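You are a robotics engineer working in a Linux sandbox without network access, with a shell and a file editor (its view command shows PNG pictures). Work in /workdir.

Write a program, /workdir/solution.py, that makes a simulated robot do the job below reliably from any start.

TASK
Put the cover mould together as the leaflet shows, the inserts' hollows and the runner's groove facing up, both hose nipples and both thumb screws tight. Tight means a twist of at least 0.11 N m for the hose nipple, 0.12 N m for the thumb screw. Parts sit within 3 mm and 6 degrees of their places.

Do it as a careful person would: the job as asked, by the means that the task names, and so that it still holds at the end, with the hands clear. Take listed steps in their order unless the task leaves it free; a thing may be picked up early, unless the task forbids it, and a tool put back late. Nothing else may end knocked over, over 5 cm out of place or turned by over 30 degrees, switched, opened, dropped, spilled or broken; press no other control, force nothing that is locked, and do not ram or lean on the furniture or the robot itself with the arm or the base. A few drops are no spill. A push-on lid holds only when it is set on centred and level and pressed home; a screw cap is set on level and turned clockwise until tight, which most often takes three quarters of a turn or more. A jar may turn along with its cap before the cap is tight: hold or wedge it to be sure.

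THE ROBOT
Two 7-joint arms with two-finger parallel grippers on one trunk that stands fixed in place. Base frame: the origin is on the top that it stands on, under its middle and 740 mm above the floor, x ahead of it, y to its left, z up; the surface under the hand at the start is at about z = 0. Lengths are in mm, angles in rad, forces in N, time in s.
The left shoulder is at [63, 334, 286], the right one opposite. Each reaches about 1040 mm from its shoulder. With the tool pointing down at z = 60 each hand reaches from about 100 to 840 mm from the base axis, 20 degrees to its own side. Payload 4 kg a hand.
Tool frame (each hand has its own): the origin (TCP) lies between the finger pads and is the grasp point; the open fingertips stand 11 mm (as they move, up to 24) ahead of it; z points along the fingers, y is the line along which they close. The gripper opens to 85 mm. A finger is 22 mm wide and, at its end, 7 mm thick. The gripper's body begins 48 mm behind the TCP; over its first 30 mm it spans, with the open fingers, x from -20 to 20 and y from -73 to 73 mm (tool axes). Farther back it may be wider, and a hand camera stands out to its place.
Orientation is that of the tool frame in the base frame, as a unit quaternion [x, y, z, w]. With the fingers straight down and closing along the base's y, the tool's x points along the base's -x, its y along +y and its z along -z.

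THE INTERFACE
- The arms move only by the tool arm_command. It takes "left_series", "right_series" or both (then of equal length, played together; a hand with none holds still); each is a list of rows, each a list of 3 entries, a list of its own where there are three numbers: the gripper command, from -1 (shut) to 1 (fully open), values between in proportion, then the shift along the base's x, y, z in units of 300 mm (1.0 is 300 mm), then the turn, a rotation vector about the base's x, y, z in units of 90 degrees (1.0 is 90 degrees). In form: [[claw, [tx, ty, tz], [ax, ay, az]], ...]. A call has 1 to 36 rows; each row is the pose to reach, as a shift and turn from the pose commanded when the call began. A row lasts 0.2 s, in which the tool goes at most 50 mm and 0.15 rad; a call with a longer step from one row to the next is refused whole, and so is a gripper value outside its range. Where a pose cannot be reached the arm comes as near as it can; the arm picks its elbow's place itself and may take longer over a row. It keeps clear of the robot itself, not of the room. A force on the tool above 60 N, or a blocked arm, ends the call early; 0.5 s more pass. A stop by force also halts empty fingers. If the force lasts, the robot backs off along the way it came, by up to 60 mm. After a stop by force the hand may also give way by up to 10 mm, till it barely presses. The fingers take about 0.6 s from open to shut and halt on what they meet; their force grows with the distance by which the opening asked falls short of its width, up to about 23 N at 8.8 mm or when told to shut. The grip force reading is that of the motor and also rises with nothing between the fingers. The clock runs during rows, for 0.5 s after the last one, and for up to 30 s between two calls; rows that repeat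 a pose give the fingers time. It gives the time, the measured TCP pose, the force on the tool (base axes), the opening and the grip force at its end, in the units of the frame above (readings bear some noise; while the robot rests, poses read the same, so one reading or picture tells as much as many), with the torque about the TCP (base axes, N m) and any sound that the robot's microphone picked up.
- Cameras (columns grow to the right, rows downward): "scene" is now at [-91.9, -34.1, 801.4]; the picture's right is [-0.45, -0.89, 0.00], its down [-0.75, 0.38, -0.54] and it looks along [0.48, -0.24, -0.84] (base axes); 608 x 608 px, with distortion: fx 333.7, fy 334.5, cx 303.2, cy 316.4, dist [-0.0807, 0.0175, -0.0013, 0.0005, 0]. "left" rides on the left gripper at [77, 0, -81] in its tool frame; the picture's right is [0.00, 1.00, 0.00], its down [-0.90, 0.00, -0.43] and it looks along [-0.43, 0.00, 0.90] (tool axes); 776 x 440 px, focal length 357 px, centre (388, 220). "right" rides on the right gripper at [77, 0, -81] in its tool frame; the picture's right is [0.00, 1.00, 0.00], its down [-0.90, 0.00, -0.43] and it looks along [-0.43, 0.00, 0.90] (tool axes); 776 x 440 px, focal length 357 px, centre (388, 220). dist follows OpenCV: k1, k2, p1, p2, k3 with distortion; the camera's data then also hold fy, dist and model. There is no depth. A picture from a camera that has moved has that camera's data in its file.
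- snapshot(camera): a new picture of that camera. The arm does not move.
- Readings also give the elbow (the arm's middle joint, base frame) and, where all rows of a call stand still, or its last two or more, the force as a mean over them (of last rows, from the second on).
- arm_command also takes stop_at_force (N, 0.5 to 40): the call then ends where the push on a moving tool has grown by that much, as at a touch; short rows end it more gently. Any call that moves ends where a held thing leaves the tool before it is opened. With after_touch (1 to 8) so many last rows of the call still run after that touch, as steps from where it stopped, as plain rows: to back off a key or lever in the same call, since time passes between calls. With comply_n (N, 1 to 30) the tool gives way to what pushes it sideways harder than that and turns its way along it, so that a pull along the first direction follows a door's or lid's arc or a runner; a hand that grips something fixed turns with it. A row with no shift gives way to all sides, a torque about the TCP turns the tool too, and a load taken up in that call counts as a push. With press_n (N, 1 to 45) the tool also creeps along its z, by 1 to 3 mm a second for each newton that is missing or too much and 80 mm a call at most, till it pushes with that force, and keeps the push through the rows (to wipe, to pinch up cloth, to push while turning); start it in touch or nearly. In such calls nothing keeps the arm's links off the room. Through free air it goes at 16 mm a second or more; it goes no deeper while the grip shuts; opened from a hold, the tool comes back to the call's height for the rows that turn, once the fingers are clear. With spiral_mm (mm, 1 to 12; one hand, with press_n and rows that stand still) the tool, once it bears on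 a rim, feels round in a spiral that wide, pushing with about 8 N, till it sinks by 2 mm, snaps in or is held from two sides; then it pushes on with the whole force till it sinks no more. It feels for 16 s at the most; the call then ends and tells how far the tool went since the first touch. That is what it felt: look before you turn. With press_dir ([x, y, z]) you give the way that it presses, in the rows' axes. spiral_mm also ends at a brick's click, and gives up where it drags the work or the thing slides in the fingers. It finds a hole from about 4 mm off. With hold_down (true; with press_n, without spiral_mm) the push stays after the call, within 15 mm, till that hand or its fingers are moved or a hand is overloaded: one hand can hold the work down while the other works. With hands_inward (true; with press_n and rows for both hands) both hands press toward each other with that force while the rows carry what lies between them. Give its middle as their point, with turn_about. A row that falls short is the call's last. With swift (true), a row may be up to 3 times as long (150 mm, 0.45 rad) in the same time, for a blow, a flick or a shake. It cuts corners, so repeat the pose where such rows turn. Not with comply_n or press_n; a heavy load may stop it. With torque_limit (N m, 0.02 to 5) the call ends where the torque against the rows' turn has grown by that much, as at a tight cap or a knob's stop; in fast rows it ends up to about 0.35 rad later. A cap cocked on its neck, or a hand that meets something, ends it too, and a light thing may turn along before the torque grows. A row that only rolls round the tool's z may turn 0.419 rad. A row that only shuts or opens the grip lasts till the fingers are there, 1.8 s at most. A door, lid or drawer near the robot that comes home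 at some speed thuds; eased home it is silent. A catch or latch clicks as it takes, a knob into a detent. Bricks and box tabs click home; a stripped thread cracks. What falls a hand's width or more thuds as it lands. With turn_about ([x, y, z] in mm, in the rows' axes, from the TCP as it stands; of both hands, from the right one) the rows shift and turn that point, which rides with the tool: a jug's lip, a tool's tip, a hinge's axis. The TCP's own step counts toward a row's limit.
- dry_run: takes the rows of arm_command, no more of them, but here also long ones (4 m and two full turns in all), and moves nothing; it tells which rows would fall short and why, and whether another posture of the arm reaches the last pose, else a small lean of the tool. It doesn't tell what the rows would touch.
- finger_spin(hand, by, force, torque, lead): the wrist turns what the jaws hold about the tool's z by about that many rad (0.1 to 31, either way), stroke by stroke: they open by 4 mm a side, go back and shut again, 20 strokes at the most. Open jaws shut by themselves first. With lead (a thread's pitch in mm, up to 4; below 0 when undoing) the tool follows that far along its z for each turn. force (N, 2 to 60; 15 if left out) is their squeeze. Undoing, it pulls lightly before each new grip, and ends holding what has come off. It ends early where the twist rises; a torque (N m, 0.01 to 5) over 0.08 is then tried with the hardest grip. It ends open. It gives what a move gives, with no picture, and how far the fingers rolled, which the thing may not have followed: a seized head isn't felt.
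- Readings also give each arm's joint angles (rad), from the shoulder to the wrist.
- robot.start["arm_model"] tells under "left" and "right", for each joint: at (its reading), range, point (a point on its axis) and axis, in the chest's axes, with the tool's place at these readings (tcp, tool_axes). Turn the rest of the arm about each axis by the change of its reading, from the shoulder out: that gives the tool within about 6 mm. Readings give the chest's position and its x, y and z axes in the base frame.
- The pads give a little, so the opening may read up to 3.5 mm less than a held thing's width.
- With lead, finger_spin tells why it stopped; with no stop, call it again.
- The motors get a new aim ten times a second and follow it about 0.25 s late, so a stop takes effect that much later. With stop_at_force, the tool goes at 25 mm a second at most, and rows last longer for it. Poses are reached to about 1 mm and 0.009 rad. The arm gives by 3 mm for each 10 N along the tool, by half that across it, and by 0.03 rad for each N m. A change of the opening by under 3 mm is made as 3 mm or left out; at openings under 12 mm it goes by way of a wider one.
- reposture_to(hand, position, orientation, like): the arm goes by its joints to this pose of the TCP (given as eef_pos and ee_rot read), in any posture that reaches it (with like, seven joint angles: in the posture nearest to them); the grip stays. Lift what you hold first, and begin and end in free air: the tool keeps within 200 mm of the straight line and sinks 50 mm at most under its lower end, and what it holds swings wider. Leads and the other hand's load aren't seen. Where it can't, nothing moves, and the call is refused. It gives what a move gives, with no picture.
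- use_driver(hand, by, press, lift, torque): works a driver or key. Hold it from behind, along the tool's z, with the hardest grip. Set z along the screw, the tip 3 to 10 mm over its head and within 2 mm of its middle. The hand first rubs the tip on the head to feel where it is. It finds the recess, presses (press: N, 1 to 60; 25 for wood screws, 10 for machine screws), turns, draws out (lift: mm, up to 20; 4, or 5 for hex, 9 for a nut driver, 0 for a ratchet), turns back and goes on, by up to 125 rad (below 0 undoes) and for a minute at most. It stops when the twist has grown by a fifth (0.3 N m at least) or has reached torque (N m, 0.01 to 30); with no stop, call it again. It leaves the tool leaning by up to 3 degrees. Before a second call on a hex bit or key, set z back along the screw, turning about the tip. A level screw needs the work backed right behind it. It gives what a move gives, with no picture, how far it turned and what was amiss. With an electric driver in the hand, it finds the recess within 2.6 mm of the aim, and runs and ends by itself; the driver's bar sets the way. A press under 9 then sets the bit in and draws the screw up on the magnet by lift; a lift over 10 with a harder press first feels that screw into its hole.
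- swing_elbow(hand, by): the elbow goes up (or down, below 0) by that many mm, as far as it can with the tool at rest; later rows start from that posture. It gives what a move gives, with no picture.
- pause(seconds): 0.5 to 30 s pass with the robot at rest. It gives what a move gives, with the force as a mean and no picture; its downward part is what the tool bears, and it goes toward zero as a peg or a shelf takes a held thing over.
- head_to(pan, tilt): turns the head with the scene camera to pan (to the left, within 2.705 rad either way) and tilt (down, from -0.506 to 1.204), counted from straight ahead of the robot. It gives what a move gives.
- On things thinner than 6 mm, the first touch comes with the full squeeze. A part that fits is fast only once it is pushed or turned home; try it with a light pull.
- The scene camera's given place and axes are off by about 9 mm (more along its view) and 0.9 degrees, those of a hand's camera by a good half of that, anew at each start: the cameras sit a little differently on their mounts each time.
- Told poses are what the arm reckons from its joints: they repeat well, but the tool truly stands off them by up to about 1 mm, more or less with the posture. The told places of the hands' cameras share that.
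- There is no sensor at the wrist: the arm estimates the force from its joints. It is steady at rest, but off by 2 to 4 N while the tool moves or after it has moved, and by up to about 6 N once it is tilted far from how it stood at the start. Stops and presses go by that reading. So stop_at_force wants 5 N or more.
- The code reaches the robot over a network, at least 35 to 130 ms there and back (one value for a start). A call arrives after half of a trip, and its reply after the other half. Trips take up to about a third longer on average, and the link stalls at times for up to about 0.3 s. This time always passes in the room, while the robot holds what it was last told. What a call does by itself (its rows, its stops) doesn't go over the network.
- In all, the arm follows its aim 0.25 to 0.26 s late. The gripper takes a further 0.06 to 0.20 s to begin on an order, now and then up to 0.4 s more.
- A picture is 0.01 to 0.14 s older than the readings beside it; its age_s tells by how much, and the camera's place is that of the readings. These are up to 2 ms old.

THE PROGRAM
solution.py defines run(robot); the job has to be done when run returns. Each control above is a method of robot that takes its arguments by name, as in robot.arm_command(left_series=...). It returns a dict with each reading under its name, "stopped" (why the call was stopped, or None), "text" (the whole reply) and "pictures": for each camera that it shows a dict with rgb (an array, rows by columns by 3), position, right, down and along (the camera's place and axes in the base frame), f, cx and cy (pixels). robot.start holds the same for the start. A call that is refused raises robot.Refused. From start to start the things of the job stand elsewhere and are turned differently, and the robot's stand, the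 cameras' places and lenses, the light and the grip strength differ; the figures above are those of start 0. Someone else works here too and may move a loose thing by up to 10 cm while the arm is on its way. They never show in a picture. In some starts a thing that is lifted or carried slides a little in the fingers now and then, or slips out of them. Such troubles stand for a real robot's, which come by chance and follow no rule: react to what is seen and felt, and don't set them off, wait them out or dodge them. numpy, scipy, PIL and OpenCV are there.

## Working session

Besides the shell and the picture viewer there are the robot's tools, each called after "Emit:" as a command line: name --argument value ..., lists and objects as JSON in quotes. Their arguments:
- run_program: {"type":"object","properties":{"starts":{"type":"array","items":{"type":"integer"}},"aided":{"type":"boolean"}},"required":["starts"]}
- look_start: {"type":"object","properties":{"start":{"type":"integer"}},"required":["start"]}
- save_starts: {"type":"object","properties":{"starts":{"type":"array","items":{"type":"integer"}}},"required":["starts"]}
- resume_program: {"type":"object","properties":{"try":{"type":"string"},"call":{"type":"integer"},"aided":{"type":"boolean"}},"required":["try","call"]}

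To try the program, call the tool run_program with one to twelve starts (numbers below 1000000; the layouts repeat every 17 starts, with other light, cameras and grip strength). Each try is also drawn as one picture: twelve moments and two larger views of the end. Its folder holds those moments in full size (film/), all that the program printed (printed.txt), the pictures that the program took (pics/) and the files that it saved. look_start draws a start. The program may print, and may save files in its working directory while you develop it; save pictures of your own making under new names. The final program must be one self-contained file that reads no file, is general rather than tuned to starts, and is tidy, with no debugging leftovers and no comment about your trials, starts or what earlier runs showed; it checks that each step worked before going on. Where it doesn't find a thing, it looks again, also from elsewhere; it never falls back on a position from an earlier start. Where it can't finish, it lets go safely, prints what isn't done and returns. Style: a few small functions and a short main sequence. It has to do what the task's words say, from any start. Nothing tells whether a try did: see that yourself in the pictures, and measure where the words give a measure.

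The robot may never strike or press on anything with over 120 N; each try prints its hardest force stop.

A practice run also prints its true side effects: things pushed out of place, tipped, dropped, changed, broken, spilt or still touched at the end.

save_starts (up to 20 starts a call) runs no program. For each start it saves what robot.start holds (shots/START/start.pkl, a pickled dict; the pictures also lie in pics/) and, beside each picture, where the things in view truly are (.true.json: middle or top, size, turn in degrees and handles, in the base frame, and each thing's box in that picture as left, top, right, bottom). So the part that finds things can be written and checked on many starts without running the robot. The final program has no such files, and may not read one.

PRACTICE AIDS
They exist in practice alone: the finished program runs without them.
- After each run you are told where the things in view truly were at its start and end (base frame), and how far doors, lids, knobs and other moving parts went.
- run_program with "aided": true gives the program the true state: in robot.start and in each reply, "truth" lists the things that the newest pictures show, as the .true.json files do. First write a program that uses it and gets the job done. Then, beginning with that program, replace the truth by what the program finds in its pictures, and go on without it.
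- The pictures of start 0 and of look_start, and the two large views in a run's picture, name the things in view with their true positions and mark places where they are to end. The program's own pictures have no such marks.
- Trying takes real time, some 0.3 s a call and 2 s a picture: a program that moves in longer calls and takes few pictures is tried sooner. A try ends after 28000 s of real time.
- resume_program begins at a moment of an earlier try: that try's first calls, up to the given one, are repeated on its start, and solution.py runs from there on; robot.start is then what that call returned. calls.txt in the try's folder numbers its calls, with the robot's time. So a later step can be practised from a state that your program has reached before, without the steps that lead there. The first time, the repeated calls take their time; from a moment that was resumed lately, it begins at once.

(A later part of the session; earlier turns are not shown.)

```bash
cd /workdir/dev; cat src/f_plan.py src/g_work.py
```

```text
# ---------------------------------------------------------------- planning

# The heights between which the fingers may hold each part so that it can still go home.
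HOLDS = {RUNNER: (18, 30), INSERT: (18, 30), NIPPLE: (7.5, 18.3), PILLAR: (36, 57), PLATE: (8, 20),
         BUSH: (8, 18), SPRUE: (20, 29), RING: (0, 10), SCREW: (17.7, 29)}
HOVER = 48


@dataclass(eq=False)
class Grip:
    cost: float
    width: float
    T: np.ndarray  # the tool in the part's frame
    short: float  # how far the fingers keep the part from going home


@dataclass(eq=False)
class Move:
    arm: Arm
    part: Thing
    grip: Grip
    opening: float
    take: np.ndarray  # the turn about its own axis at which the part is taken
    goal: np.ndarray  # the part's pose at the end


def symmetries(shape):
    return [pose(yaw=a) for a in np.arange(0, 2 * PI, PI / 12 if shape.round else PI)]


def grips(shape):
    """The ways to hold a part, the simplest first. The hand leans about its closing line only."""
    low, high = HOLDS[shape]
    _, _, _, a, b, _, r = max((s for s in shape.solids if abs(s[2] - low - 3) < s[5]), key=lambda s: s[3])
    sides = [0] if shape.round else np.arange(0, PI, PI / 8 if r else PI / 2)
    leans = [(lean, 6 * (lean > 0.2), 0) for lean in (0, 0.1, 0.2, 0.3, 0.45, 0.6)]
    leans += product((0.8, 1.0), (6, 3, 0, -3), (0, 3, 6))
    found = []
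    for side, (lean, shift, short), s, flip in product(sides, leans, SIDES, (0, 1)):
        z = low + 1.2 + (11 - shift) * np.sin(lean) - short
        if high - z > 4.4 and (lean or s > 0):
            width = 2 * (a if side else b)
            middle = pose((0, 0, (low + high) / 2))
            T = middle @ pose(roll=PI * flip) @ inv(middle) @ pose((0, 0, z), side, PI + s * lean)
            cost = lean + short / 20 - (high - z) / 100 + width / 500 + flip
            found.append(Grip(cost, width, T @ pose((s * shift, 0, -fingertip(width))), short))
    return sorted(found, key=lambda grip: grip.cost)


def rough_grips(part):
    """Ways to hold a part from above however it lies, only to take it elsewhere on the mat."""
    x, y, _ = min(part.T[:3, :3].T[::-1], key=lambda axis: abs(axis[2]) > 0.9)
    across = np.array(list(product((-7, 0, 7), np.arange(-45, 45, 0.5), (-3, -8))))
    solids, found = Solids([part]), []
    for yaw, lean, shift, z in product((0, PI / 2, PI, -PI / 2), (0, -0.3, 0.3, -0.6, 0.6),
                                       (0, -6, 6, -11, 11, -22, 22), (-5, -2, 2, 7)):
        tips = pose(part.middle + (0, 0, z), np.arctan2(y, x) + yaw) @ pose((shift, 0, 0), pitch=PI + lean)
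        inside = across[solids.gap(placed(tips, across)) < 0, 1]
        if len(inside) > 30 and np.ptp(inside) < 78 and (z < 0 or yaw % PI or not part.shape.round):
            width = np.ptp(inside) + 0.5
            tool = tips @ pose((0, (inside.min() + inside.max()) / 2, -fingertip(width)))
            cost = abs(lean) + abs(shift) / 40 + z / 40 + width / 300
            found.append(Grip(cost, width, inv(part.T) @ tool, 0))
    return sorted(found, key=lambda grip: grip.cost)


def ways_to(arm, room, T, shape, grip, opening):
    """The turns of a part at T with which an arm can grip it: (cost, turn, posture)."""
    found, hand = [], hand_balls(opening)
    for twist in symmetries(shape):
        tool = T @ twist @ grip.T
        corners = placed(tool, [(11 * s, 0, fingertip(grip.width)) for s in SIDES])
        if tool[2, 2] < -0.5 and abs(tool[2, 1]) < 0.6 and corners[:, 2].min() > 0.7:
            q = arm.reach(room, [raised(tool, HOVER), tool], hand)
            if q is not None:
                near = max(0, 15 - room.spare(placed_balls(tool, hand[hand[:, 3] > 10])).min())
                over = max(0, -tool[1, 3] * np.sign(arm.links.shoulder[1]) - 150)
                found.append((0.1 * near + over / 50 + 20 * abs(tool[2, 1]) + abs(q[2]) + 0.1 * q[6] ** 2, twist, q))
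    return found


def plan(bench, parts, goals, choice):
    """The simplest move, with a choice of grips, that takes one of the parts to one of the goals."""
    shape, best, least = parts[0].shape, None, np.inf
    rooms = {(arm, part): bench.room(arm, part) for arm in bench.arms for part in parts}
    for grip, ((arm, part), room) in product(choice, rooms.items()):
        fixed = 10 * grip.cost + 2 * (arm is not bench.active) + 2 * (not arm.camera.calibrated)
        fixed += sum(1.5 + 3 * np.allclose(grip.T, move.grip.T)
                     for move in bench.tried if move.arm is arm and move.part is part)
        if fixed >= least:
            continue
        for gap in (14, 7):
            opening = min(grip.width + gap, 85)
            takes = ways_to(arm, room, part.T, shape, grip, opening)
            if takes:
                break
        for goal in goals if takes else ():
            puts = ways_to(arm, room, raised(goal, grip.short), shape, grip, grip.width + 8)
            for (a, take, p), (b, put, q) in product(takes, puts):
                eye = goal @ put @ grip.T @ MOUNT
                cost = (fixed + a + b + (gap < 10) + apart(eye, bench.base.T) / 80
                        + 0.3 * np.abs(p - q).max() + 0.15 * np.abs(p - arm.q).max())
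                if cost < least:
                    best, least = Move(arm, part, grip, opening, take, goal @ put), cost
    return best


def free_spots(bench, shape):
    """Spots on the mat with room all round, the best first."""
    things = Solids(bench.known() + bench.body[1:] + bench.bounds)
    grid = np.array(list(product(range(-160, 161, 20), range(-340, 341, 20), [15])))
    spots = placed(bench.base.T, grid)
    room = np.minimum(things.gap(spots) - shape.radius, 50)
    reach = np.min([norm((spots - arm.links.shoulder)[:, :2], axis=1) for arm in bench.arms], axis=0)
    found = []
    for k in np.argsort(0.05 * norm(grid, axis=1) - room - 0.3 * reach.clip(0, 300)):
        T = pose((*spots[k, :2], 0))
        if room[k] > 5 and all(apart(T, other) > 120 for other in found):
            found.append(T)
    return found[:6]


def halts(spot, rest):
    return [spot @ pose(yaw=k * PI / 4) @ rest for k in range(8)]


def detour(bench, part, goal):
    """A move that lays a part elsewhere on the mat, if possible so that it can go on to goal."""
    shape, any_move = part.shape, None
    ways = [(rest, grips(shape)) for rest in shape.rests[:2] if rest[2, :3] @ part.T[2, :3] > -0.5]
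    ways.append((shape.resting(part.T), rough_grips(part)))
    for (rest, choice), spot in product(ways, free_spots(bench, shape)):
        goals = halts(spot, rest)
        while goals and (move := plan(bench, [part], goals, choice)):
            if plan(bench, [Thing(shape, move.goal)], [goal], grips(shape)):
                return move
            any_move = any_move or move
            goals = [T for T in goals if not any(np.allclose(T @ s, move.goal) for s in symmetries(shape))]
    return any_move


# ---------------------------------------------------------------- handling

@dataclass(eq=False)
class Seat:
    shape: Shape
    host: Shape  # what its place is measured from
    spot: np.ndarray  # the part's pose in the host's frame
    depth: float  # how far above its place the part meets the first rim
    pitch: float = 0.0  # of its thread
    thread: float = 0.0  # how far it has to be screwed down


SEATS = (
    [Seat(RUNNER, BASE, pose((0, 0, 12)), 18)]
    + [Seat(INSERT, BASE, pose((*p, 12)), 18) for p in POCKETS]
    + [Seat(NIPPLE, BASE, pose((*p, 22.6)), 7.4, 1.25, 3.75) for p in PORTS]
    + [Seat(PILLAR, BASE, pose((*p, 12)), 18) for p in CORNERS]
    + [Seat(PLATE, BASE, pose((0, 0, 42)), 30)]
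    + [Seat(BUSH, PLATE, pose((*p, 0)), 30) for p in CORNERS]
    + [Seat(SPRUE, PLATE, pose(), 20), Seat(RING, PLATE, pose((0, 0, 20)), 10)]
    + [Seat(SCREW, RING, pose((*p, -4.4)), 14.4, 0.8, 4) for p in TAPS])
TIGHT = 0.2  # N m, with a margin over the 0.11 and 0.12 that are asked for
SPIN = 16.8  # rad at a time


def host_of(bench, seat):
    return next(thing for thing in bench.mould if thing.shape is seat.host)


def host_in(views, bench, seat, *hiding):
    """The pose of a seat's host as some views show it, or as it is known if they show too little."""
    host = host_of(bench, seat)
    seen = best_fit([host], views, bench.known(host) + list(hiding), 3)
    print('  host', d6(host.T, seen.T)[[0, 1, 5]], round(seen.score, 2), round(seen.evidence))  #D
    return seen.T if seen.score > 0.4 and seen.evidence > 15 else host.T


def take(bench, move):
    """Picks a part up, after a last look at it and its neighbours."""
    arm, part, grip = move.arm, move.part, move.grip
    bench.tried.append(move)
    bench.use(arm)
    arm.opening = move.opening
    bench.approach(arm, part.T @ move.take @ grip.T, HOVER)
    view = arm.view()
    seen = best_fit([part], [view], bench.known(part), 8)
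    print('  pre', d6(part.T, seen.T), round(seen.score, 2))  #D
    if seen.score < 0.4:
        bench.loose.remove(part)
        bench.mistaken.append(part)
        raise Trouble(f"the {part.shape.name} is no longer where it was")
    part.T = seen.T @ move.take
    tool = part.T @ grip.T
    bench.update([view], 0.5)
    if bench.room(arm, part).spare(placed_balls(tool, arm.hand())).min() < -2:
        raise Trouble(f"something is in the way at the {part.shape.name}")
    arm.glide(line(arm.aim, tool, 10) + [tool], stop_at_force=8)
    arm.grip(0)
    bench.loose = [thing for thing in bench.loose if thing is not part]
    if abs(arm.width - grip.width) > 3:
        raise Trouble(f"the grip on the {part.shape.name} reads {arm.width:.0f} mm")
    held = inv(grip.T)
    held[[0, 2], 3] = (inv(arm.T) @ part.T)[[0, 2], 3] - (0, 0.4)
    arm.held = Thing(part.shape, held)
    arm.rise(HOVER)


def in_hand(arm, view):
    """The held part as a view shows it; it may have slid between the pads."""
    held = Thing(arm.held.shape, view.tool @ arm.held.T)
    firm = fit(held, [view], [], frame=view.tool)
    pads = view.tool @ pose((0, 0, fingertip(arm.width) - 5))
    tried = [Thing(held.shape, pads @ pose((0, 0, z), pitch=a) @ inv(pads) @ held.T)
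             for z, a in product(range(-6, 13, 3), np.arange(-8, 9) * 0.08)]
    tried = sorted((slid(t, [view], [], 6) for t in tried), key=lambda t: -t.score)
    loose = max((fit(t, [view], [], (X, Y, Z, PITCH), (6, 4, 3, 2, 2, 1.5), view.tool)
                 for t in [firm] + tried[:6]), key=lambda t: t.score - norm(t.middle - held.middle) / 100)
    print('  hand', *[(step_between(arm.held.T @ pose(held.shape.middle), inv(view.tool) @ g.T @ pose(held.shape.middle))[[0, 2, 4]] * [1, 1, 57.3], round(float(g.score), 2)) for g in (firm, loose)], arm.width, [(placed(inv(view.tool), c) - placed(arm.held.T, held.shape.middle), t) for c, y, t in TRUE(held.shape, held.T)])  #D
    alike = norm(loose.middle - firm.middle) < 2 and norm(step_between(firm.T, loose.T)[3:]) < 0.025
    if firm.score > 0.4 and (alike or firm.score > 0.85 * loose.score):
        return firm
    if loose.score < 0.45:
        raise Trouble(f"the {held.shape.name} can't be made out in the fingers")
    print('  SLID')  #D
    arm.held.T = inv(view.tool) @ loose.T
    return loose


def push_home(arm, home, feel):
    """Presses the held part down, feeling round where it bears on a rim; gives the height left."""
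    for force, options in [(8, {})] + [(15, {"spiral_mm": 2.5})] * 2 * feel:
        arm.press(force, arm.T[2, 3] - home[2, 3], **options)
        print('  pressed', options, step_between(home, arm.T) * [1, 1, 1, 57, 57, 57], arm.force, arm.width)  #D
        if arm.width < 3:
            raise Trouble(f"the {arm.held.shape.name} has left the fingers")
        if arm.T[2, 3] - home[2, 3] < 1.7:
            break
    return arm.T[2, 3] - home[2, 3]


def let_go(arm):
    arm.grip(arm.width + 8)
    arm.held = None
    arm.rise(HOVER)


def put(bench, move, seat):
    """Carries the held part to its seat, aims by one picture of both, and pushes it in."""
    arm, spot = move.arm, inv(host_of(bench, seat).T) @ move.goal
    short = max(move.grip.short, seat.thread)
    bench.approach(arm, move.goal @ inv(arm.held.T), seat.depth + 20)
    for _ in range(3):
        view = arm.view()
        part = in_hand(arm, view)
        home = host_in([view], bench, seat, part) @ spot @ inv(part.T) @ view.tool
        if bench.room(arm).spare(placed_balls(raised(home, short), hand_balls(arm.width))).min() < -4:
            raise Trouble(f"the {seat.shape.name} has slid too far in the fingers")
        if norm(step_between(arm.aim, home)[3:]) > 0.06:
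            bench.approach(arm, home, seat.depth + 20)
            continue
        above = raised(home, seat.depth + 2)
        arm.glide(line(arm.aim, above, 5) + [above])
        if push_home(arm, raised(home, short), seat.shape is not PLATE) < np.clip(seat.depth / 3, 2, 5):
            bench.filled[seat] = Thing(seat.shape, raised(move.goal, seat.thread))
            return let_go(arm)
        arm.glide(line(arm.aim, raised(home, seat.depth + 20), 5))
    raise Trouble(f"the {seat.shape.name} doesn't go in")


def set_down(bench, arm, goals):
    """Sets the held part on the mat, at the first of some poses that the arm can reach."""
    shape, grip = arm.held.shape, Grip(0, arm.width, inv(arm.held.T), 0)
    for goal in goals:
        ways = ways_to(arm, bench.room(arm), goal, shape, grip, arm.width + 8)
        for _, twist, _ in sorted(ways, key=lambda way: way[0])[:2]:
            tool = goal @ twist @ grip.T
            if arm.travel(bench.room(arm), raised(tool, 25), 25):
                arm.rows(line(arm.aim, raised(tool, -2), 4), stop_at_force=5)
                return let_go(arm)
    raise Trouble(f"there is no place to set the {shape.name} down")


# ---------------------------------------------------------------- checking

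def check(bench, seat, views):
    """Makes sure that a part sits in its seat; where the views leave a doubt, it is examined."""
    part = bench.filled[seat]
    others, place = bench.known(part), host_in(views, bench, seat) @ seat.spot
    for height in np.unique(np.linspace(0, seat.thread, 3)):
        seen = best_fit([Thing(seat.shape, raised(place, height))], views, others, 3)
        print('  seat', height, d6(place, seen.T)[[0, 1, 5]], round(seen.score, 2), TRUE(seat.shape, place))  #D
        if seen.score > 0.45 and sits(right_way_up(seen, views, others), raised(place, height), 1.3):
            part.T = seen.T
            return
    examine(bench, seat)


def sits(part, place, within):
    turned = 0 if part.shape.round else abs(np.sin(heading(inv(place) @ part.T)))
    return (norm(part.middle - placed(place, part.shape.middle)) < within
            and np.hypot(np.arccos(min(part.T[2, 2], 1)), turned) < 0.085)


def examine(bench, seat):
    """How high a part stands in its seat, by three close views; if it's out of place, the seat is vacant."""
    part, top = bench.filled[seat], (0, 0, seat.shape.height)
    views = bench.look_round(placed(part.T, top), 130 + seat.shape.radius)
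    others, place = bench.known(part), host_in(views, bench, seat) @ seat.spot
    askew = [Thing(seat.shape, stepped(place, (0, 0, z, a, b, 0)))
             for z in np.arange(0, seat.depth + 4, 4) for a, b in product((0, -0.2, 0.2), repeat=2)]
    seen = right_way_up(best_fit(askew, views, others, 6, range(6)), views, others)
    height = seen.middle[2] - placed(place, seat.shape.middle)[2]
    print('  examined', seat.shape.name, d6(place, seen.T), round(seen.score, 2), TRUE(seat.shape, place))  #D
    if seen.score > 0.35 and sits(seen, raised(place, np.clip(height, 0, seat.thread)), 2.4):
        part.T = pose((*seen.middle[:2], part.T[2, 3]), heading(seen.T))
        return height
    del bench.filled[seat]
    bench.add(seen if seen.score > 0.55 else None, views)
    raise Trouble(f"the {seat.shape.name} doesn't sit in its place")


def inspect(bench):
    """Looks round the mould, and examines the parts that don't seem to be as they were."""
    views = bench.look_round(placed(bench.base.T, (0, 0, 40)), 250)
    for seat, part in list(bench.filled.items()):
        seen = fit(part, views, bench.known(part))
        print('  inspect', seat.shape.name, '%.1f %.2f %d' % (apart(seen.T, part.T), seen.score, seen.sight))  #D
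        if seen.sight > 60 and not seat.thread and (seen.score < 0.4 or not sits(seen, part.T, 2)):
            examine(bench, seat)


# ---------------------------------------------------------------- tightening

def turning_pose(bench, shape, place):
    """The arm and its pose, as upright as can be, in which it can roll round a threaded part."""
    width = grips(shape)[0].width
    hand = hand_balls(width + 12)
    for lean, arm in product(np.arange(0, 0.25, 0.03), sorted(bench.arms, key=lambda a: a is not bench.active)):
        point = placed(place, (0, 0, HOLDS[shape][0] + 5 + 15 * lean))
        x, y, _ = point - arm.links.shoulder
        frame, room, ways = pose(point, np.arctan2(y, x), lean), bench.room(arm), []
        for yaw in np.arange(0, 2 * PI, PI / 8):
            tool = frame @ pose(yaw=yaw, pitch=PI) @ pose((0, 0, 4 - fingertip(width)))
            stroke = [tool @ pose(yaw=a) for a in np.arange(-0.4, 3.3, 0.2)]
            q = arm.reach(room, [raised(tool, HOVER), tool], hand)
            path = q is not None and arm.links.follow(q, stroke)
            if path and room.lets_pass([arm.links.balls(posture, hand) for posture in path]):
                ways.append((abs(q[2]) + abs(q[6] + path[-1][6]), tool))
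        if ways:
            return arm, min(ways, key=lambda way: way[0])[1]
    raise Trouble(f"neither hand can turn the {shape.name}")


def spin(bench, seat):
    """Gives a threaded part some turns; tells whether it took the tightening twist."""
    host = host_of(bench, seat).T
    arm, tool = turning_pose(bench, seat.shape, host @ seat.spot)
    print('  turning', arm.name, 'lean %.2f' % np.arccos(-tool[2, 2]))  #D
    bench.use(arm)
    opening = arm.opening = grips(seat.shape)[0].width + 12
    bench.approach(arm, tool, HOVER)
    tool = raised(host_in([arm.view()], bench, seat) @ inv(host) @ tool, 0.9 * SPIN * seat.pitch / (2 * PI))
    arm.glide(line(arm.aim, tool, 10) + [tool], stop_at_force=8)
    reply = arm.call("finger_spin", tool, hand=arm.name, by=SPIN, force=15, torque=TIGHT, lead=seat.pitch)
    print('  spun', step_between(tool, arm.T)[[0, 1, 2, 5]], arm.q[[2, 6]])  #D
    arm.grip(opening)
    arm.rise(HOVER)
    check(bench, seat, [arm.view()])
    return "twist" in (reply["stopped"] or "")


def tighten(bench, seat):
    """Turns a part that stands in its thread till it takes the tightening twist and is seen to be down."""
    for _ in range(4):
        if spin(bench, seat) and examine(bench, seat) < 1.4:
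            return bench.tight.append(seat)
    if examine(bench, seat) > seat.thread - 0.8:
        bench.loose.append(bench.filled.pop(seat))
    raise Trouble(f"the {seat.shape.name} doesn't get tight")


# ---------------------------------------------------------------- the job

def locate(bench, shape):
    """The loose parts of a shape, or those that lie on the mould; if none is known, they are sought."""
    hides = [placed(t.T, (0, y, 0)) for t in bench.known() if t.shape in (BASE, PLATE, RACK) for y in (-50, 50)]
    seeks = [(bench.survey, None), *((bench.search, p) for p in hides), (bench.survey, 1.6), (bench.survey, -1.6)]
    while not (parts := [thing for thing in bench.loose if thing.shape is shape]):
        if not seeks:
            raise Trouble(f"no {shape.name} is to be seen")
        seek, where = seeks.pop(0)
        print('  seek', shape.name, where, [(t['centre'], t['tilt']) for t in SPY.seen.get(shape.name, [])])  #D
        seek(where)
    mould = Solids(bench.mould)
    return [t for t in parts if mould.gap(placed(t.T, shape.hull[:, :3])).min() < 2] or parts


def fill(bench, seat):
    """Takes a part to a seat, first laying it down another way if it can't go there as it lies."""
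    goal = host_of(bench, seat).T @ seat.spot
    for _ in range(4):
        parts = locate(bench, seat.shape)
        direct = plan(bench, parts, [goal], grips(seat.shape))
        move = direct or next(filter(None, (detour(bench, part, goal) for part in parts)), None)
        if not move:
            break
        print('==' if direct else '=>', seat.shape.name, move.arm.name, move.part.middle, move.part.T[2, 2].round(1), 'lean %.2f' % np.arccos(-move.grip.T[2, 2]), 'w', move.grip.width, '#', SPY.n)  #D
        take(bench, move)
        if direct:
            put(bench, move, seat)
            return check(bench, seat, [move.arm.view()])
        set_down(bench, move.arm, [move.goal])
        bench.search(move.goal[:3, 3])
    raise Trouble(f"the {seat.shape.name} can't be taken to its place as it lies")


def get_ready(bench):
    if not bench.loose and not bench.filled:
        bench.find_mould()
        bench.use(min(bench.arms, key=lambda arm: norm(arm.links.shoulder - bench.base.middle)))
        bench.survey()
        print('missing', [s.name for s in bench.missing()], [(t.shape.name, t.middle.round(), round(float(t.score), 2)) for t in bench.loose if t.score < .45 or not t.upright], '#', SPY.n)  #D


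def assemble(bench):
    for seat in SEATS:
        if seat not in bench.filled:
            if seat.shape is PLATE:
                inspect(bench)
            fill(bench, seat)
        if seat.thread and seat not in bench.tight:
            tighten(bench, seat)
    inspect(bench)


def free_hand(bench):
    """Sets down what the hand at work holds, or opens it, and lifts it clear."""
    arm = bench.active
    if arm.held and arm.width > 3:
        shape = arm.held.shape
        rests = shape.rests + [raised(shape.resting(arm.T @ arm.held.T), z) for z in (0, 10)]
        set_down(bench, arm, [T for rest in rests for spot in free_spots(bench, shape) for T in halts(spot, rest)])
    arm.held = None
    if arm.opening == 0:
        arm.grip(arm.width + 10)
    arm.travel(bench.room(arm), raised(arm.aim, max(140 - arm.aim[2, 3], 0)))


def recover(bench):
    """Frees the hand after a step that went wrong, and looks at what lies there now."""
    free_hand(bench)
    bench.search(placed(bench.active.T, (0, 0, 20)))
    inspect(bench)


def attempt(bench, *steps):
    """Runs some steps and tells whether they worked."""
    try:
        for step in steps:
            step(bench)
    except Trouble as trouble:
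        print("Setback:", trouble)
        print('TROUBLE', bench.active.T[:3, 3], bench.active.width, '#', SPY.n)  #D
        if 'to be seen' in str(trouble) or 'as it lies' in str(trouble): bench.hopeless = getattr(bench, 'hopeless', 0) + 1; return bench.hopeless > 1  #D
        return False
    return True


def report(bench):
    for seat in SEATS:
        if seat not in bench.filled:
            print(f"Not done: a {seat.shape.name} is not in its place.")
        elif seat.thread and seat not in bench.tight:
            print(f"Not done: a {seat.shape.name} is not tight.")


def run(robot):
    bench, setbacks = Bench(robot), []
    done = attempt(bench, get_ready, assemble)
    while not done and setbacks.count(len(bench.filled)) < 8:
        setbacks.append(len(bench.filled))
        done = attempt(bench, get_ready, recover, assemble)
    if bench.active:
        attempt(bench, free_hand, Bench.park)
    report(bench)
```

```bash
cd /workdir/dev; cat src/spy.py h.py tr.sh v.py tt.py cc.py; ls /workdir/runs; ls /workdir/runs/*013* | head -40
```

```text
# ---- dev only
import pickle, time, traceback
np.set_printoptions(precision=2, suppress=True, linewidth=170)
import builtins, re
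_log = []
def print(*a):
    t = ' '.join(str(x) for x in a)
    for p, q in [(r"the (right|left) tool went since the first touch:", ''), (r"stopped in row \d+ \((right|left) hand\): ", ''), ('it sank and bears again, or is held from two sides', 'SANK'), ('; the commanded pose is now the measured one', ''), (r", 'press_dir': \[0, 0, -1\]", ''), (r'(?<=\S) +', ' '), (r"\{'hand.*?\}", ''), ('the twist at the wrist rose to the torque asked for', 'TWIST'), ('the force on the tool changed.*tool got', 'TOUCH'), (r'-?\b0\.(?=[ \]])', '0'), ('array', '')]: t = re.sub(p, q, t)
    _log.append(t)
def d6(a, b): return step_between(pose(), inv(a) @ b) * [1, 1, 1, 57.3, 57.3, 57.3]
def DBG(g, f):
    f = sorted(f, key=lambda t: -t.score)
    if f and (.25 < f[0].score < .5 or f[0].score > .3 and not f[0].upright): print('   ?', g.spot[:2].round(), int(g.area), [(t.shape.name + ('' if t.upright else '*'), round(float(t.score), 2)) for t in f[:3]])
def TRUE(shape, T): return [(t['centre'], t['yaw'], t['tilt']) for t in SPY.truth or [] if t['name'] == shape.name and norm(T[:2, 3] - t['centre'][:2]) < 18]
DROP = {'*': 0}; SALT = 0; CLEAN = 0
class Spy:
    def __init__(s, r): s.r = r; s.start = r.start; s.Refused = r.Refused; s.t = 0; s.n = 0; s.last = dict(r.start); s.shots = []; s.calls = []; s.seen = {}; s.truth = []
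    chance = None; armed = False; done = ()
    def inject(s, k):
        key = next(a for a in k if 'series' in a); rows = k[key]; h = key[:-7]; w = s.last[h + '_gripper_width']
        s.chance = s.chance or np.random.default_rng(int(abs(sum(s.start['left_eef_pos'])) * 10) + SALT)
        if rows[-1][0] > -1: s.armed = True
        who = [f.name for f in traceback.extract_stack()]; name = next((l.split()[1][0] + l.split()[2] for l in _log[::-1] if l[:2] == '=='), '')
        if rows[-1][0] == -1 and len(rows) > 4 and len(k) == 1 and s.armed and 'put' in who and 'travel' in who:
            s.armed = False
            if int(abs(sum(s.start['left_eef_pos'])) * 10) % 10 >= CLEAN and s.chance.random() < DROP.get(name, DROP['*']) and name not in s.done:
                s.done += (name,); i = int(len(rows) * s.chance.uniform(.4, .85)); o = (w + 10) / 42.5 - 1
                s.r.arm_command(**{key: rows[:i] + [[o] + r[1:] for r in rows[i:i + 4]]}); print('DROP', name, i, len(rows))
                return dict(s.r.arm_command(**{key: [[o, [0, 0, .1], [0, 0, 0]]] * 3 + [[-1, [0, 0, .1], [0, 0, 0]]] * 4}), stopped='the held thing left the tool')
    def __getattr__(s, n):
        def f(**k):
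            s.n += 1; r = s.inject(k) if n == 'arm_command' else None
            r = r or getattr(s.r, n)(**k)
            if n == 'snapshot':
                h = k['camera']; p = dict(r['pictures'][h], tp=np.array(s.last[h + '_eef_pos']), w=s.last[h + '_gripper_width'], hand=h, n=s.n, truth=r.get('truth'))
                p['png'] = cv2.imencode('.png', p.pop('rgb'))[1]; s.shots.append(p); s.truth = r.get('truth')
                for t in s.truth or []: s.seen[t['name']] = [u for u in s.truth if u['name'] == t['name']]
            if 't' in r and n != 'snapshot':
                s.calls.append((s.n, n, k, {a: b for a, b in r.items() if a not in ('pictures', 'text', 'truth')})); s.last.update(r)
                extra = [l for l in r['text'].split('\n') if not l.startswith(('t:', 'left_', 'right_', 'chest', 'head', 'truth', 'right joints', 'left joints'))]
                if extra or r['stopped']: print('   #%d' % s.n, n, {a: b for a, b in k.items() if 'series' not in a and a not in ('like','position','orientation')}, '%.1fs' % (r['t'] - s.t), extra)
                s.t = r['t']
            return r
        return f
_view, _init = Arm.view, Bench.__init__
def _ini(b, r): _init(b, r); SPY.bench = b
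def _vw(a):
    import sys
    v = _view(a); b = SPY.bench; L = lambda ts: [(t.shape.name, t.T.copy()) for t in ts if t]
    _states[SPY.n] = dict(who=sys._getframe(1).f_code.co_name, fix=a.camera.fix.copy(), mould=L(b.mould), loose=L(b.loose), bounds=L(b.bounds), held=L([a.held]), q=[x.q for x in b.arms]); return v
_states = {}; Arm.view, Bench.__init__ = _vw, _ini
_run = run
def run(robot):
    global SPY
    SPY = Spy(robot)
    try:
        _run(SPY)
    except Exception:
        print(traceback.format_exc()); builtins.print(traceback.format_exc()[-150:])
    print('robot time', SPY.t, 'calls', SPY.n, 'pictures', len(SPY.shots), 'cpu', round(time.process_time()))
    builtins.print('; '.join(l[:70] for l in _log if l.startswith('robot time')), [l for l in _log if l.startswith('Not done')][:1])
    open('log.txt', 'w').write('\n'.join(_log) + '\n')
    pickle.dump({k: v for k, v in robot.start.items() if k != 'pictures'}, open('start.pkl', 'wb'))
    pickle.dump(SPY.calls, open('calls.pkl', 'wb'))
    pickle.dump(_states, open('states.pkl', 'wb'))
    pickle.dump(SPY.shots, open('shots.pkl', 'wb'))
"""offline harness: loads the dev build"""
import sys,types,json,time,numpy as np
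from fake import Fake
from u import *
S=types.ModuleType('S'); sys.modules['S']=S; exec(open('/workdir/dev/all.py').read()+open('/workdir/dev/src/spy.py').read(),S.__dict__); del S.print
globals().update({k:v for k,v in S.__dict__.items() if k[0]!='_'})
S.SPY=types.SimpleNamespace(truth=[],n=0,seen={})
def truth(s): return json.load(open(f'/workdir/shots/{s%17}/pics/000_scene.true.json'))['things']
def baseof(s):
    pil=[t['centre'] for t in truth(s) if t['name']=='guide pillar'][0]; return Thing(BASE,pose((pil[0]-10,pil[1]+193,0)))
def setup(run,n=16):
    s=int(run.split('start')[1]); P=load(run); b=Bench(Fake(s%17,S)); cams={a.name:a.camera for a in b.arms}
    def mk(p):
        if 'rgb' not in p: p['rgb']=cv2.imdecode(p['png'],1)
        v=View(p,p['tp'],p['w'],cams[p['hand']]); v.n=p.get('n'); v.truth=p.get('truth'); return v
    V=[mk(p) for p in P[:n]]
    base=fit(baseof(s),[v for v in V if v.camera is cams['right']],[],reaches=(14,10,8,6,4,3,2,2,1.5),camera=cams['right'])
    b.base=base; b.bounds=find_bounds(V,base,b.free)
    return b,V,lambda n:mk(next(p for p in P if p['n']>=n))
def show(v,things,box=None,s=1,others=()):
    im=v.rgb.clip(0,255).astype('u1')
    if box is not None: im=zoom(im,*box,s)
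    for t in things:
        u=v.edges_of(t,[o for o in others if o is not t])[1]
        if box is not None: u=(u-box[:2]+box[2])*s+(s-1)/2
        for a in u: cv2.circle(im,tuple(int(round(k*16)) for k in a),8,(255,0,255),-1,cv2.LINE_AA,4)
    return im
SH={s.name:s for s in [*KIT,BASE,WALL,LEAFLET,NEIGHBOURS]}
def states(run,who=None):
    """(view, state) for each picture of a replayed run"""
    st=pickle.load(open(f'/workdir/runs/{run}/states.pkl','rb')); greys={'left':[],'right':[]}
    for p in load(run):
        s=st.get(p['n'])
        if s and (not who or s['who'] in who or p['n'] in who or len(greys[p['hand']])<4):
            c=Camera(); c.greys=greys[p['hand']]; c.fix=s['fix']; p['rgb']=cv2.imdecode(p['png'],1); v=View(p,p['tp'],p['w'],c); v.n=p['n']; v.truth=p.get('truth') or []; v.w=p['w']; del p['rgb']
            if not who or s['who'] in who or p['n'] in who: yield v,types.SimpleNamespace(who=s['who'],**{k:[Thing(SH[n],T) for n,T in s[k] if n in SH] for k in('mould','loose','held','bounds')})
for r in "$@"; do echo "## $r"; grep -v '^   ?\|^  host\|^  pre \|^  hand\|^  seat\|^  pressed\|^  spun\|^  inspect\|SANK\|finger_spin.*rolled\|^==\|^  turning\|^calib\|^robot time\|^missing \[\]\|^Not done' /workdir/runs/$r/log.txt | sed -z 's/\nTROUBLE/ @/g' | cut -c1-${W:-150} | tail -n +${F:-1} | head -${N:-25}; done
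# v.py run n1 n2 ... : montage of the pictures taken at (or just after) these call numbers
import sys
from u import *
S=loadp(sys.argv[1]); ns=[int(a) for a in sys.argv[2:]]
P=[next((p for p in S if p['n']>=n),S[-1]) for n in ns]; k=1 if len(P)<=4 else .66
grid([cv2.resize(p['rgb'],None,fx=k,fy=k,interpolation=cv2.INTER_AREA) for p in P],cols=2 if len(P)<=4 else 3,labels=[(p['n'],p['tp'].round().tolist()) for p in P])
# tt.py run name : how the truth of things of that name changed over the pictures
import sys
from u import *
for run in sys.argv[2:]:
    print('##',run); seen=set()
    for p in load(run):
        for t in p.get('truth') or []:
            if t['name']==sys.argv[1]:
                k=(tuple(t['centre']),t['yaw'],t['tilt'])
                if k not in seen: seen.add(k); print(p.get('n'),*k,end=' | ')
    print()
# cc.py run a b : calls in brief
import pickle,sys,numpy as np
np.set_printoptions(precision=1,suppress=True,linewidth=200)
last={}
for n,c,k,r in pickle.load(open(f'/workdir/runs/{sys.argv[1]}/calls.pkl','rb')):
    h='left' if 'left_series' in k or k.get('hand')=='left' else 'right'; p=np.array(r[h+'_eef_pos']); rows=k.get(h+'_series')
    if int(sys.argv[2])<=n<=int(sys.argv[3]):
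        d=np.array(rows[-1][1])*300 if rows else 0
        print(n,h[0],c[:3],len(rows or []),[a[:6] for a in k if a in('press_n','spiral_mm','stop_at_force')],'t%.1f'%(r['t']-last['t']),'d',d,'at',p,'err',p-last[h+'_eef_pos']-d if rows else '','F',np.array(r[h+'_wrist_force']),r[h+'_gripper_width'],(r['stopped'] or '')[:40])
    last=r
002_start7
003_start7
004_start7
005_start0
005_start1
005_start16
005_start2
005_start3
005_start4
005_start5
005_start8
005_start9
006_start0
006_start7
007_start0
007_start10
007_start12
007_start7
008_start10
008_start7
009_start10
009_start17
009_start18
009_start19
009_start20
009_start21
009_start22
009_start23
009_start24
009_start25
010_start19
011_start10
011_start20
011_start21
011_start22
013_start26
013_start27
013_start28
013_start29
013_start30
013_start31
013_start32
013_start33
/workdir/runs/013_start26:
calls.pkl
calls.txt
film
film.png
log.txt
pics
printed.txt
shots.pkl
solution.py
start.pkl
states.pkl

/workdir/runs/013_start27:
calls.pkl
calls.txt
film
film.png
log.txt
pics
printed.txt
shots.pkl
solution.py
start.pkl
states.pkl

/workdir/runs/013_start28:
calls.pkl
calls.txt
film
film.png
log.txt
pics
printed.txt
shots.pkl
solution.py
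start.pkl
states.pkl

/workdir/runs/013_start29:
```

```bash
cd /workdir/dev; for r in 29 30 32; do echo "## $r"; grep -n 'calib\|Setback' /workdir/runs/013_start$r/log.txt | head -12 | cut -c1-200; done; grep -h calib /workdir/runs/0{09,11,13}*/log.txt | cut -c1-150 | awk '{print}' | grep -v ' 0\.[0-5][0-9]* \[' | head -40
```

```text
## 29
1:calib right 5 [ 301.65 -219.46 0 ] 0.2961 0.37 [ 11.67 -6.99 10.59 -1.75 0.08 -17.55]
2:Setback: the right camera's views of the mould don't agree
4:calib left 5 [ 299.45 -219.48 0 ] 0.0034 0.95 [ 2.16 0.58 0.64 -0.49 -0.64 -0.6 ]
5:calib right 5 [ 292.49 -222.55 0 ] 0.1682 0.34 [ 15.5 10.2 13.49 2.65 -1.7 -10.11]
6:Setback: the right camera's views of the mould don't agree
8:calib right 5 [ 290.18 -226.99 0 ] 0.0124 0.54 [-6.44 -3.46 10.33 -0.11 0.12 -1.09]
277:Setback: the runner bar is no longer where it was
358:Setback: the runner bar is no longer where it was
413:Setback: the runner bar is no longer where it was
473:Setback: the grip on the runner bar reads 0 mm
577:Setback: the runner bar is no longer where it was
697:Setback: TOUCH
## 30
1:calib right 5 [300.16 -20.04 0 ] 0.0011 0.94 [ 1.53 -7.03 12.6 -0.87 0.08 -0.21]
41:calib left 5 [288.63 -25.57 0 ] 0.0495 0.42 [-9.59 -1.49 0.02 0.6 1.86 -2.09]
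42:Setback: the left camera's views of the mould don't agree
44:calib left 5 [288.57 -25.07 0 ] 0.0501 0.41 [-9.51 -0.76 -0.07 0.71 1.92 -2.13]
45:Setback: the left camera's views of the mould don't agree
47:calib left 5 [288.52 -25.2 0 ] 0.0561 0.44 [-8.89 -1.33 -0.28 0.58 1.85 -2.46]
48:Setback: the left camera's views of the mould don't agree
50:calib left 5 [288.55 -26.08 0 ] 0.0318 0.4 [-12.35 -0.3 -0.32 0.76 2.13 -1.06]
51:Setback: the left camera's views of the mould don't agree
53:calib left 5 [288.86 -25.76 0 ] 0.0486 0.41 [-9.08 -1.05 0.48 0.63 1.72 -2.07]
54:Setback: the left camera's views of the mould don't agree
56:calib left 5 [288.48 -25.35 0 ] 0.0511 0.43 [-10.05 -1.85 -0.58 0.47 2.04 -2.14]
## 32
1:calib right 5 [ 301.62 -319.36 0 ] 0.2921 0.37 [ 10.2 -9.02 11.31 -1.7 0.44 -17.32]
2:Setback: the right camera's views of the mould don't agree
4:calib left 5 [ 299.94 -320.22 0 ] 0.0008 0.88 [ 2.36 -3.29 5.54 -0.02 -0.06 0.2 ]
5:calib right 5 [ 301.69 -319.15 0 ] 0.2956 0.39 [ 7.63 -8.15 11.62 -1.37 1.26 -17.48]
6:Setback: the right camera's views of the mould don't agree
8:calib right 5 [ 289.85 -325.74 0 ] 0.0099 0.46 [ -3.94 -10.7 10.91 -1.41 -0.51 -1.14]
9:Setback: the right camera's views of the mould don't agree
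11:calib right 5 [ 301.58 -319.08 0 ] 0.2986 0.38 [ 7.53 -8.04 11.77 -1.34 1.22 -17.67]
12:Setback: the right camera's views of the mould don't agree
14:calib right 5 [ 289.97 -325.65 0 ] 0.0106 0.46 [ -4.52 -10.46 10.85 -1.37 -0.35 -1.15]
15:Setback: the right camera's views of the mould don't agree
17:calib right 5 [ 301.84 -319.1 0 ] 0.293 0.39 [ 7.61 -7.41 11.85 -1.23 1.24 -17.35]
calib right 5 [299.12 -19.97 0 ] 0.002 0.95 [ 0.86 1.66 -7.54 -0.12 0.33 0.07]
calib left 4 [299.14 -19.77 0 ] -0.0032 0.93 [ 2.26 -1.88 2.6 -0.09 -0.24 0.26]
calib right 5 [300.31 -19.9 0 ] -0.0012 0.94 [ 8.48 -4.01 3.85 0.16 -0.03 -0.17]
calib right 5 [300.33 -20.05 0 ] 0.0011 0.9 [ 2.74 -8.06 -3.5 -0.07 0.39 -0.15]
calib left 2 [299.46 -19.48 0 ] 0.0003 0.87 [ 0.06 3.76 0.34 -0.01 0.06 0.2 ]
calib right 5 [299.96 -19.18 0 ] 0.002 0.92 [-3.09 -1.76 -1.76 0.3 -0.69 0.34]
calib left 2 [299.77 -19.29 0 ] -0.0014 0.89 [-0.33 2.6 -0.92 0.66 0.56 0.71]
calib right 5 [299.07 -19.99 0 ] -0.0025 0.95 [ 0.69 1.98 -7.77 -0.05 0.33 0.32]
calib left 5 [298.59 -19.61 0 ] 0.0011 0.93 [ 2.11 -2.42 1.95 -0.33 -0.12 0.08]
calib right 5 [ 200.72 -470.11 0 ] 0.0003 0.97 [ 4.08 -2.43 -4.22 0.17 -0.06 -0.56]
calib left 5 [ 199.11 -469.72 0 ] -0.0014 0.81 [ 2.02 -2.69 -2.17 -0.51 0.28 0.05]
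calib right 5 [ 249.14 -519.84 0 ] -0.0041 0.94 [ 6.39 -2.01 -1.97 0 -0.61 0.18]
calib left 5 [ 249.83 -519.63 0 ] 0.0014 0.89 [-0.01 -0.11 1.92 0.32 -0.23 -0.07]
calib right 5 [ 299.71 -120.34 0 ] 0.0004 0.91 [-2.51 1.97 -3.52 -0.46 -0.07 -0.22]
calib left 5 [ 299.25 -120.29 0 ] -0.0016 0.79 [ 0.32 -4.33 -0.7 -0.23 0.41 0.11]
calib right 5 [299.96 -20.17 0 ] -0.0 0.88 [-1.98 -0.87 2.06 0.95 -0.1 -0.28]
calib left 5 [299.36 -19.98 0 ] 0.0029 0.9 [-4.52 -1.33 -5. 0.69 -0.24 -0.01]
calib right 5 [300.29 -18.92 0 ] 0.0045 0.92 [ 0.73 -1.61 -4.03 0.3 0.33 -0.51]
calib left 5 [298.79 -20.28 0 ] -0.0011 0.95 [ 5.25 -1.03 2.04 0.11 -0.08 0.08]
calib right 5 [299.61 -20.23 0 ] -0.0018 0.86 [-5.18 2.08 0.38 -0.39 -0.08 0.44]
calib left 5 [300.21 -20. 0 ] -0.0016 0.91 [-3.06 -1.35 1.34 -0.11 -0.12 0.24]
calib left 5 [ 299.45 -219.48 0 ] 0.0034 0.95 [ 2.16 0.58 0.64 -0.49 -0.64 -0.6 ]
calib right 5 [300.16 -20.04 0 ] 0.0011 0.94 [ 1.53 -7.03 12.6 -0.87 0.08 -0.21]
calib right 5 [ 299.81 -219.78 0 ] 0.0 0.96 [-2.8 -0.79 0.87 0.38 -0.01 -0.11]
calib left 5 [ 300.19 -219.15 0 ] 0.0017 0.89 [-3.27 2.12 -2.73 0.17 -0.13 -0.33]
calib left 5 [ 299.94 -320.22 0 ] 0.0008 0.88 [ 2.36 -3.29 5.54 -0.02 -0.06 0.2 ]
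calib right 5 [ 200.32 -119.43 0 ] 0.0009 0.95 [-0.91 2.72 3.72 0.44 0.86 -0.1 ]
```

```bash
cd /workdir/dev; cat u.py fake.py; cat sim.py | head -150
```

```text
import pickle, numpy as np, cv2
from PIL import Image, ImageDraw
def load(run): return pickle.load(open(f'/workdir/runs/{run}/shots.pkl','rb'))
def grid(ims,out='/workdir/view/m.png',cols=2,labels=None):
    ims=[Image.fromarray(np.ascontiguousarray(i)) if isinstance(i,np.ndarray) else i for i in ims]
    w=max(i.width for i in ims);h=max(i.height for i in ims)
    W=Image.new('RGB',(w*min(cols,len(ims)),h*((len(ims)+cols-1)//cols)))
    for i,im in enumerate(ims):
        W.paste(im,(w*(i%cols),h*(i//cols)))
        if labels: ImageDraw.Draw(W).text((w*(i%cols)+3,h*(i//cols)+3),str(labels[i]),fill=(255,0,255))
    W.save(out)
def proj(p,X):
    d=np.asarray(X,float)-p['position']; z=d@p['along']
    return np.stack([p['cx']+p['f']*(d@p['right'])/z,p['cy']+p['f']*(d@p['down'])/z],-1)
def back(p,u,v,z):
    d=p['along']+(u-p['cx'])/p['f']*p['right']+(v-p['cy'])/p['f']*p['down']
    return p['position']+d*(z-p['position'][2])/d[2]
def zoom(img,u,v,r,s):
    M=np.array([[s,0,(r-u)*s+(s-1)/2],[0,s,(r-v)*s+(s-1)/2]],float)
    return cv2.warpAffine(img,M,(int(2*r*s),int(2*r*s)),flags=cv2.INTER_CUBIC)
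def loadp(run):
    S=load(run)
    for p in S: p['rgb']=cv2.imdecode(p['png'],1)
    return S
"""kinematic stand-in for the robot, for planner checks"""
import pickle, json, numpy as np
from scipy.spatial.transform import Rotation as Rot
class Fake:
    class Refused(Exception): pass
    def __init__(s,n,S):
        s.S=S; s.start=pickle.load(open(f'/workdir/shots/{n}/start.pkl','rb')); s.start['truth']=json.load(open(f'/workdir/shots/{n}/pics/000_scene.true.json'))['things']
        s.st=dict(s.start); s.L={h:S.Links(s.start['arm_model'][h],s.start['chest position']) for h in('left','right')}; s.q={h:np.array(s.start[h+'_joint angles']) for h in s.L}
        for h in s.L: s.upd(h)
        s.start.update(s.st); s.nrep=0
    def upd(s,h):
        T=s.L[h].forward(s.q[h])[0]; s.st.update({h+'_eef_pos':T[:3,3],h+'_ee_rot':Rot.from_matrix(T[:3,:3]).as_quat(),h+'_joint angles':s.q[h].round(3),'text':'t:'}); return dict(s.st)
    def arm_command(s,left_series=None,right_series=None,**k):
        h='left' if left_series else 'right'; rows=left_series or right_series; assert len(rows)<=36
        d=np.diff([[0]*6]+[list(np.array(r[1])*300)+list(np.array(r[2])*np.pi/2) for r in rows],axis=0)
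        T=s.L[h].forward(s.q[h])[0]; P=[s.S.stepped(T,np.r_[np.array(r[1])*300,np.array(r[2])*np.pi/2]) for r in rows]
        for a,b in zip([T]+P,P):
            d=s.S.step_between(a,b); assert np.linalg.norm(d[:3])<=50 and np.linalg.norm(d[3:])<=.15,d
        al=s.L[h].excess; s.L[h].excess=lambda q,*a:al(q,0)
        s.q[h]=s.L[h].follow(s.q[h],P+P[-1:])[-1]; s.L[h].excess=al; s.st['t']+=.2*len(rows)+.5; s.st[h+'_gripper_width']=(rows[-1][0]+1)*42.5; return s.upd(h)
    def reposture_to(s,hand,position,orientation,like):
        T=s.S.pose(position); T[:3,:3]=Rot.from_quat(orientation).as_matrix(); q=s.L[hand].follow(np.array(like),[T,T])[-1]
        s.st['t']+=.5+abs(q-s.q[hand]).max()/.37; s.q[hand]=q; s.nrep+=1; return s.upd(hand)
    def snapshot(s,camera): return dict(pictures=s.start['pictures'])
"""logic/planner test: kinematic robot, perfect perception. sim.py seed... (seed>=100: parts shuffled, >=200: toppled too)"""
from h import *
import builtins, traceback
SH={s.name:s for s in KIT}
def world(seed):
    s=seed%17; rng=np.random.default_rng(seed); base=baseof(s); B=base.T
    W=[Thing(RACK,B@pose((-15.5,-268,0)))]
    bounds=[Thing(WALL,B@pose((0,-417,0),yaw=-PI/2)),Thing(WALL,pose((0,1300,0),yaw=PI/2)),Thing(WALL,B@pose((436,0,0))),Thing(LEAFLET,B@pose((237,0,0),pitch=-LEAFLET_SLOPE)),Thing(LEAFLET,B@pose((237,780,0),pitch=-LEAFLET_SLOPE))]
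    for t in truth(s):
        if t['name'] in SH and (seed<100 or t['name'] in('top plate','guide pillar')):
            sh=SH[t['name']]; W.append(Thing(sh,pose(t['centre'],np.radians(t['yaw']+90))@pose(-sh.middle)))
    body=[Thing(MAST,pose()),Thing(ARM_FOOT,pose((63,334,0))),Thing(ARM_FOOT,pose((63,-334,0)))]
    for sh in KIT:
        while sum(t.shape is sh for t in W)<KIT[sh]:
            y=rng.uniform(-40,395) if sh in(RUNNER,INSERT) else rng.uniform(-395,40)
            rest=sh.rests[rng.integers(len(sh.rests)) if seed>=200 and rng.random()<.5 else 0]
            t=Thing(sh,B@pose((rng.uniform(-260,260),y,0),rng.uniform(0,7))@rest)
            if t.middle[0]>0 and Solids(W+[base]+bounds+body).gap(placed(t.T,sh.hull[:,:3])).min()>12: W.append(t)
    return base,bounds,W,body
class SimRobot(Fake):
    def __init__(s,seed):
        super().__init__(seed%17,S); s.base,s.bounds,s.W,s.body=world(seed); s.held={}; s.worst=99; s.sw=0
    def T(s,h): return s.L[h].forward(s.q[h])[0]
    def head_to(s,**k): pass
    def after(s,h):
        if h in s.held: t,rel,w=s.held[h]; t.T=s.T(h)@rel; s.st[h+'_gripper_width']=w
        b=s.L[h].balls(s.q[h],hand_balls(s.st[h+'_gripper_width'])); s.worst=min(s.worst,(Solids(s.bounds).gap(b[:,:3])-b[:,3])[b[:,3]>10].min()); s.sw=max(s.sw,abs(s.q[h][2]))
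        if s.worst<0 and '-d' in sys.argv: raise ValueError(str((s.q[h],s.T(h)[:3,3])))
        return s.upd(h)
    def reposture_to(s,hand,**k): super().reposture_to(hand,**k); return s.after(hand)
    def finger_spin(s,hand,**k):
        T=s.T(hand); t=min(s.W,key=lambda t:norm(t.middle-placed(T,(0,0,20)))+99*(t.shape not in(NIPPLE,SCREW))); z=22.6 if t.shape is NIPPLE else 57.6
        t.T[2,3]=max(z,t.T[2,3]-2.5); al=s.L[hand].excess; s.L[hand].excess=lambda q:0*q; s.q[hand]=s.L[hand].follow(s.q[hand],[T@pose(yaw=a) for a in np.linspace(0,2.82,20)])[-1]; s.L[hand].excess=al; s.st['t']+=60
        return dict(s.after(hand),stopped='twist' if t.T[2,3]==z else None,text='fingers rolled: 1.0',**{'fingers rolled':1.})
    def arm_command(s,left_series=None,right_series=None,**k):
        h='left' if left_series else 'right'; rows=left_series or right_series; w0=s.st[h+'_gripper_width']
        if 'press_n' in k and h in s.held:
            t=s.held[h][0]; z={RUNNER:12,INSERT:12,NIPPLE:26,PILLAR:12,PLATE:42,BUSH:42,SPRUE:42,RING:62,SCREW:61.6}[t.shape]; rows=[[-1,[0,0,(z-t.T[2,3])/300],[0,0,0]]]
        super().arm_command(**{h+'_series':rows}); T=s.T(h)
        if rows[-1][0]==-1 and h not in s.held and w0>5:
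            p=placed(T,[(0,0,18)]); t=min(s.W,key=lambda t:Solids([t]).gap(p)[0]+norm(t.middle-p)/10); l=placed(inv(T)@t.T,t.shape.hull[:,:3])
            s.held[h]=(t,inv(T)@t.T,44 if t.shape is PLATE else np.ptp(l[:,1]))
        if rows[-1][0]>-1: s.held.pop(h,None)
        return s.after(h)
class SimView(View):
    def __init__(s,arm):
        s.camera,s.f,s.centre,s.tool,s.size=arm.camera,357,np.array([388.,220]),arm.T,np.array([776,440]); o=arm.width
        s.fingers=[Thing(FINGER,s.tool@pose(yaw=a)@pose((0,o/2,fingertip(o)))) for a in(0,PI)]; s.mat=None
    @property
    def colours(s):
        if s.mat is None:
            px=np.dstack(np.meshgrid(*(np.arange(1.5,n,4) for n in s.size))); fl=s.ground(px.reshape(-1,2),.5)
            m=~Solids(RB.W+RB.bounds+RB.body+[RB.base]+s.fingers).hide(fl,s.eye)&(fl[:,0]>-60); s.mat=np.kron(m.reshape(px.shape[:2]),np.ones((4,4),bool))
        return dict(mat=s.mat)
def sfit(thing,views,others,free=(),*a,**k):
    t=min([t for t in RB.W+[RB.base] if t.shape is thing.shape],key=lambda t:norm(t.middle-thing.middle))
    if norm(t.middle-thing.middle)>10 or not views or t.T[:3,2]@thing.T[:3,2]<.99: return Thing(thing.shape,thing.T)
    if t.shape is BASE: return Thing(BASE,t.T,.9,100)
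    return Thing(t.shape,stepped(thing.T,t.middle-thing.middle),.9,100)
S.fit=sfit; S.slid=lambda t,v,o,s:sfit(t,v,o); S.Arm.view=lambda a:SimView(a)
S.find_base=lambda v:Thing(BASE,RB.base.T) if v.shows(placed(RB.base.T,[(0,135,31),(0,-135,31)]),[]).all() else None
S.comb=lambda *a:None; S.right_way_up=lambda t,*a:t
def notice(b,views,shapes,least):
    for t in RB.W:
        if t.shape in shapes and t.shape in b.missing() and all(k.shape is not t.shape or norm(k.middle-t.middle)>8 for k in b.known()) and showing(views,t.middle,b.bounds+b.body) and t not in [h[0] for h in RB.held.values()]: b.loose.append(Thing(t.shape,t.T.copy(),.9,100))
S.Bench.notice=notice
V='-v' in sys.argv
import signal
def alarm(*a): raise TimeoutError
signal.signal(signal.SIGALRM,alarm)
_tr=S.Arm.travel
def tr(a,room,goal,*k):
    t=time.time(); q=a.q; ok=_tr(a,room,goal,*k)
    if not ok: S.print('NOWAY',a.name,q,a.T[:3,3],goal[:3,3],'%.1f'%(time.time()-t))
    if not ok and '-d' in sys.argv:
        L=a.links; P=Pilot(L,a.hand(),room); start=a.aim
        def why(path):
            if not path: return 'X'
            B=np.array([L.balls(x,a.hand()) for x in path]); sp=room.spare(B); i,j=np.unravel_index(sp.argmin(),sp.shape)
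            return 'ok' if sp.min()>-3 else '%d@%d/%d b%d%s'%(sp.min(),i,len(B),j,'S' if room.solids.gap(B[i,j,None,:3])[0]-1.15*B[i,j,3]<-3 else 'A')
        print('to',goal[:3,3],'other',room.other[8,:3].round())
        for lift in LIFTS[::2]:
            level=min(start[2,3],goal[2,3])+lift; top,over=(raised(T,max(level-T[2,3],0)) for T in(start,goal)); po=L.posture(over,0); ri=L.follow(q,[start]+line(start,top))
            print('  ',lift,'rise',why(ri),po is not None and ('fall',why(L.follow(po,[over]+line(over,goal))),'beyond',bool(L.follow(po,[over]+line(over,raised(goal,-sum(k))))),ri and why(sweep(ri[-1],po))))
        raise TimeoutError
    return ok
S.Arm.travel=tr
for seed in [int(a) for a in sys.argv[1:] if a[0]!='-']:
    RB=SimRobot(seed); log=[]; S.print=lambda *a:(log.append(' '.join(map(str,a))),V and str(a[0])[0]!=' ' and builtins.print(*a)); t0=time.time()
    signal.alarm(100 if V else 250)
    try: S._run(RB)
    except Exception: log.append('TROUBLE '+' '.join(f'{f.name}:{f.lineno}' for f in traceback.extract_tb(sys.exc_info()[2]))+' File '+repr(sys.exc_info()[1]))
    print(seed,'t %d'%RB.st['t'],'cpu %d'%(time.time()-t0),'rep',RB.nrep,'left',sum(' left ' in l for l in log if l[:2]=='=='),'wall %d'%RB.worst,'swivel %.1f'%RB.sw,sum(l[:2]=='=>' for l in log),'NOTDONE',sum(l[:8]=='Not done' for l in log),[l[:130] if 'File' not in l else l for l in log if l[0] not in ' =' and not l.startswith(('calib','missing []'))][:2],flush=True)
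```

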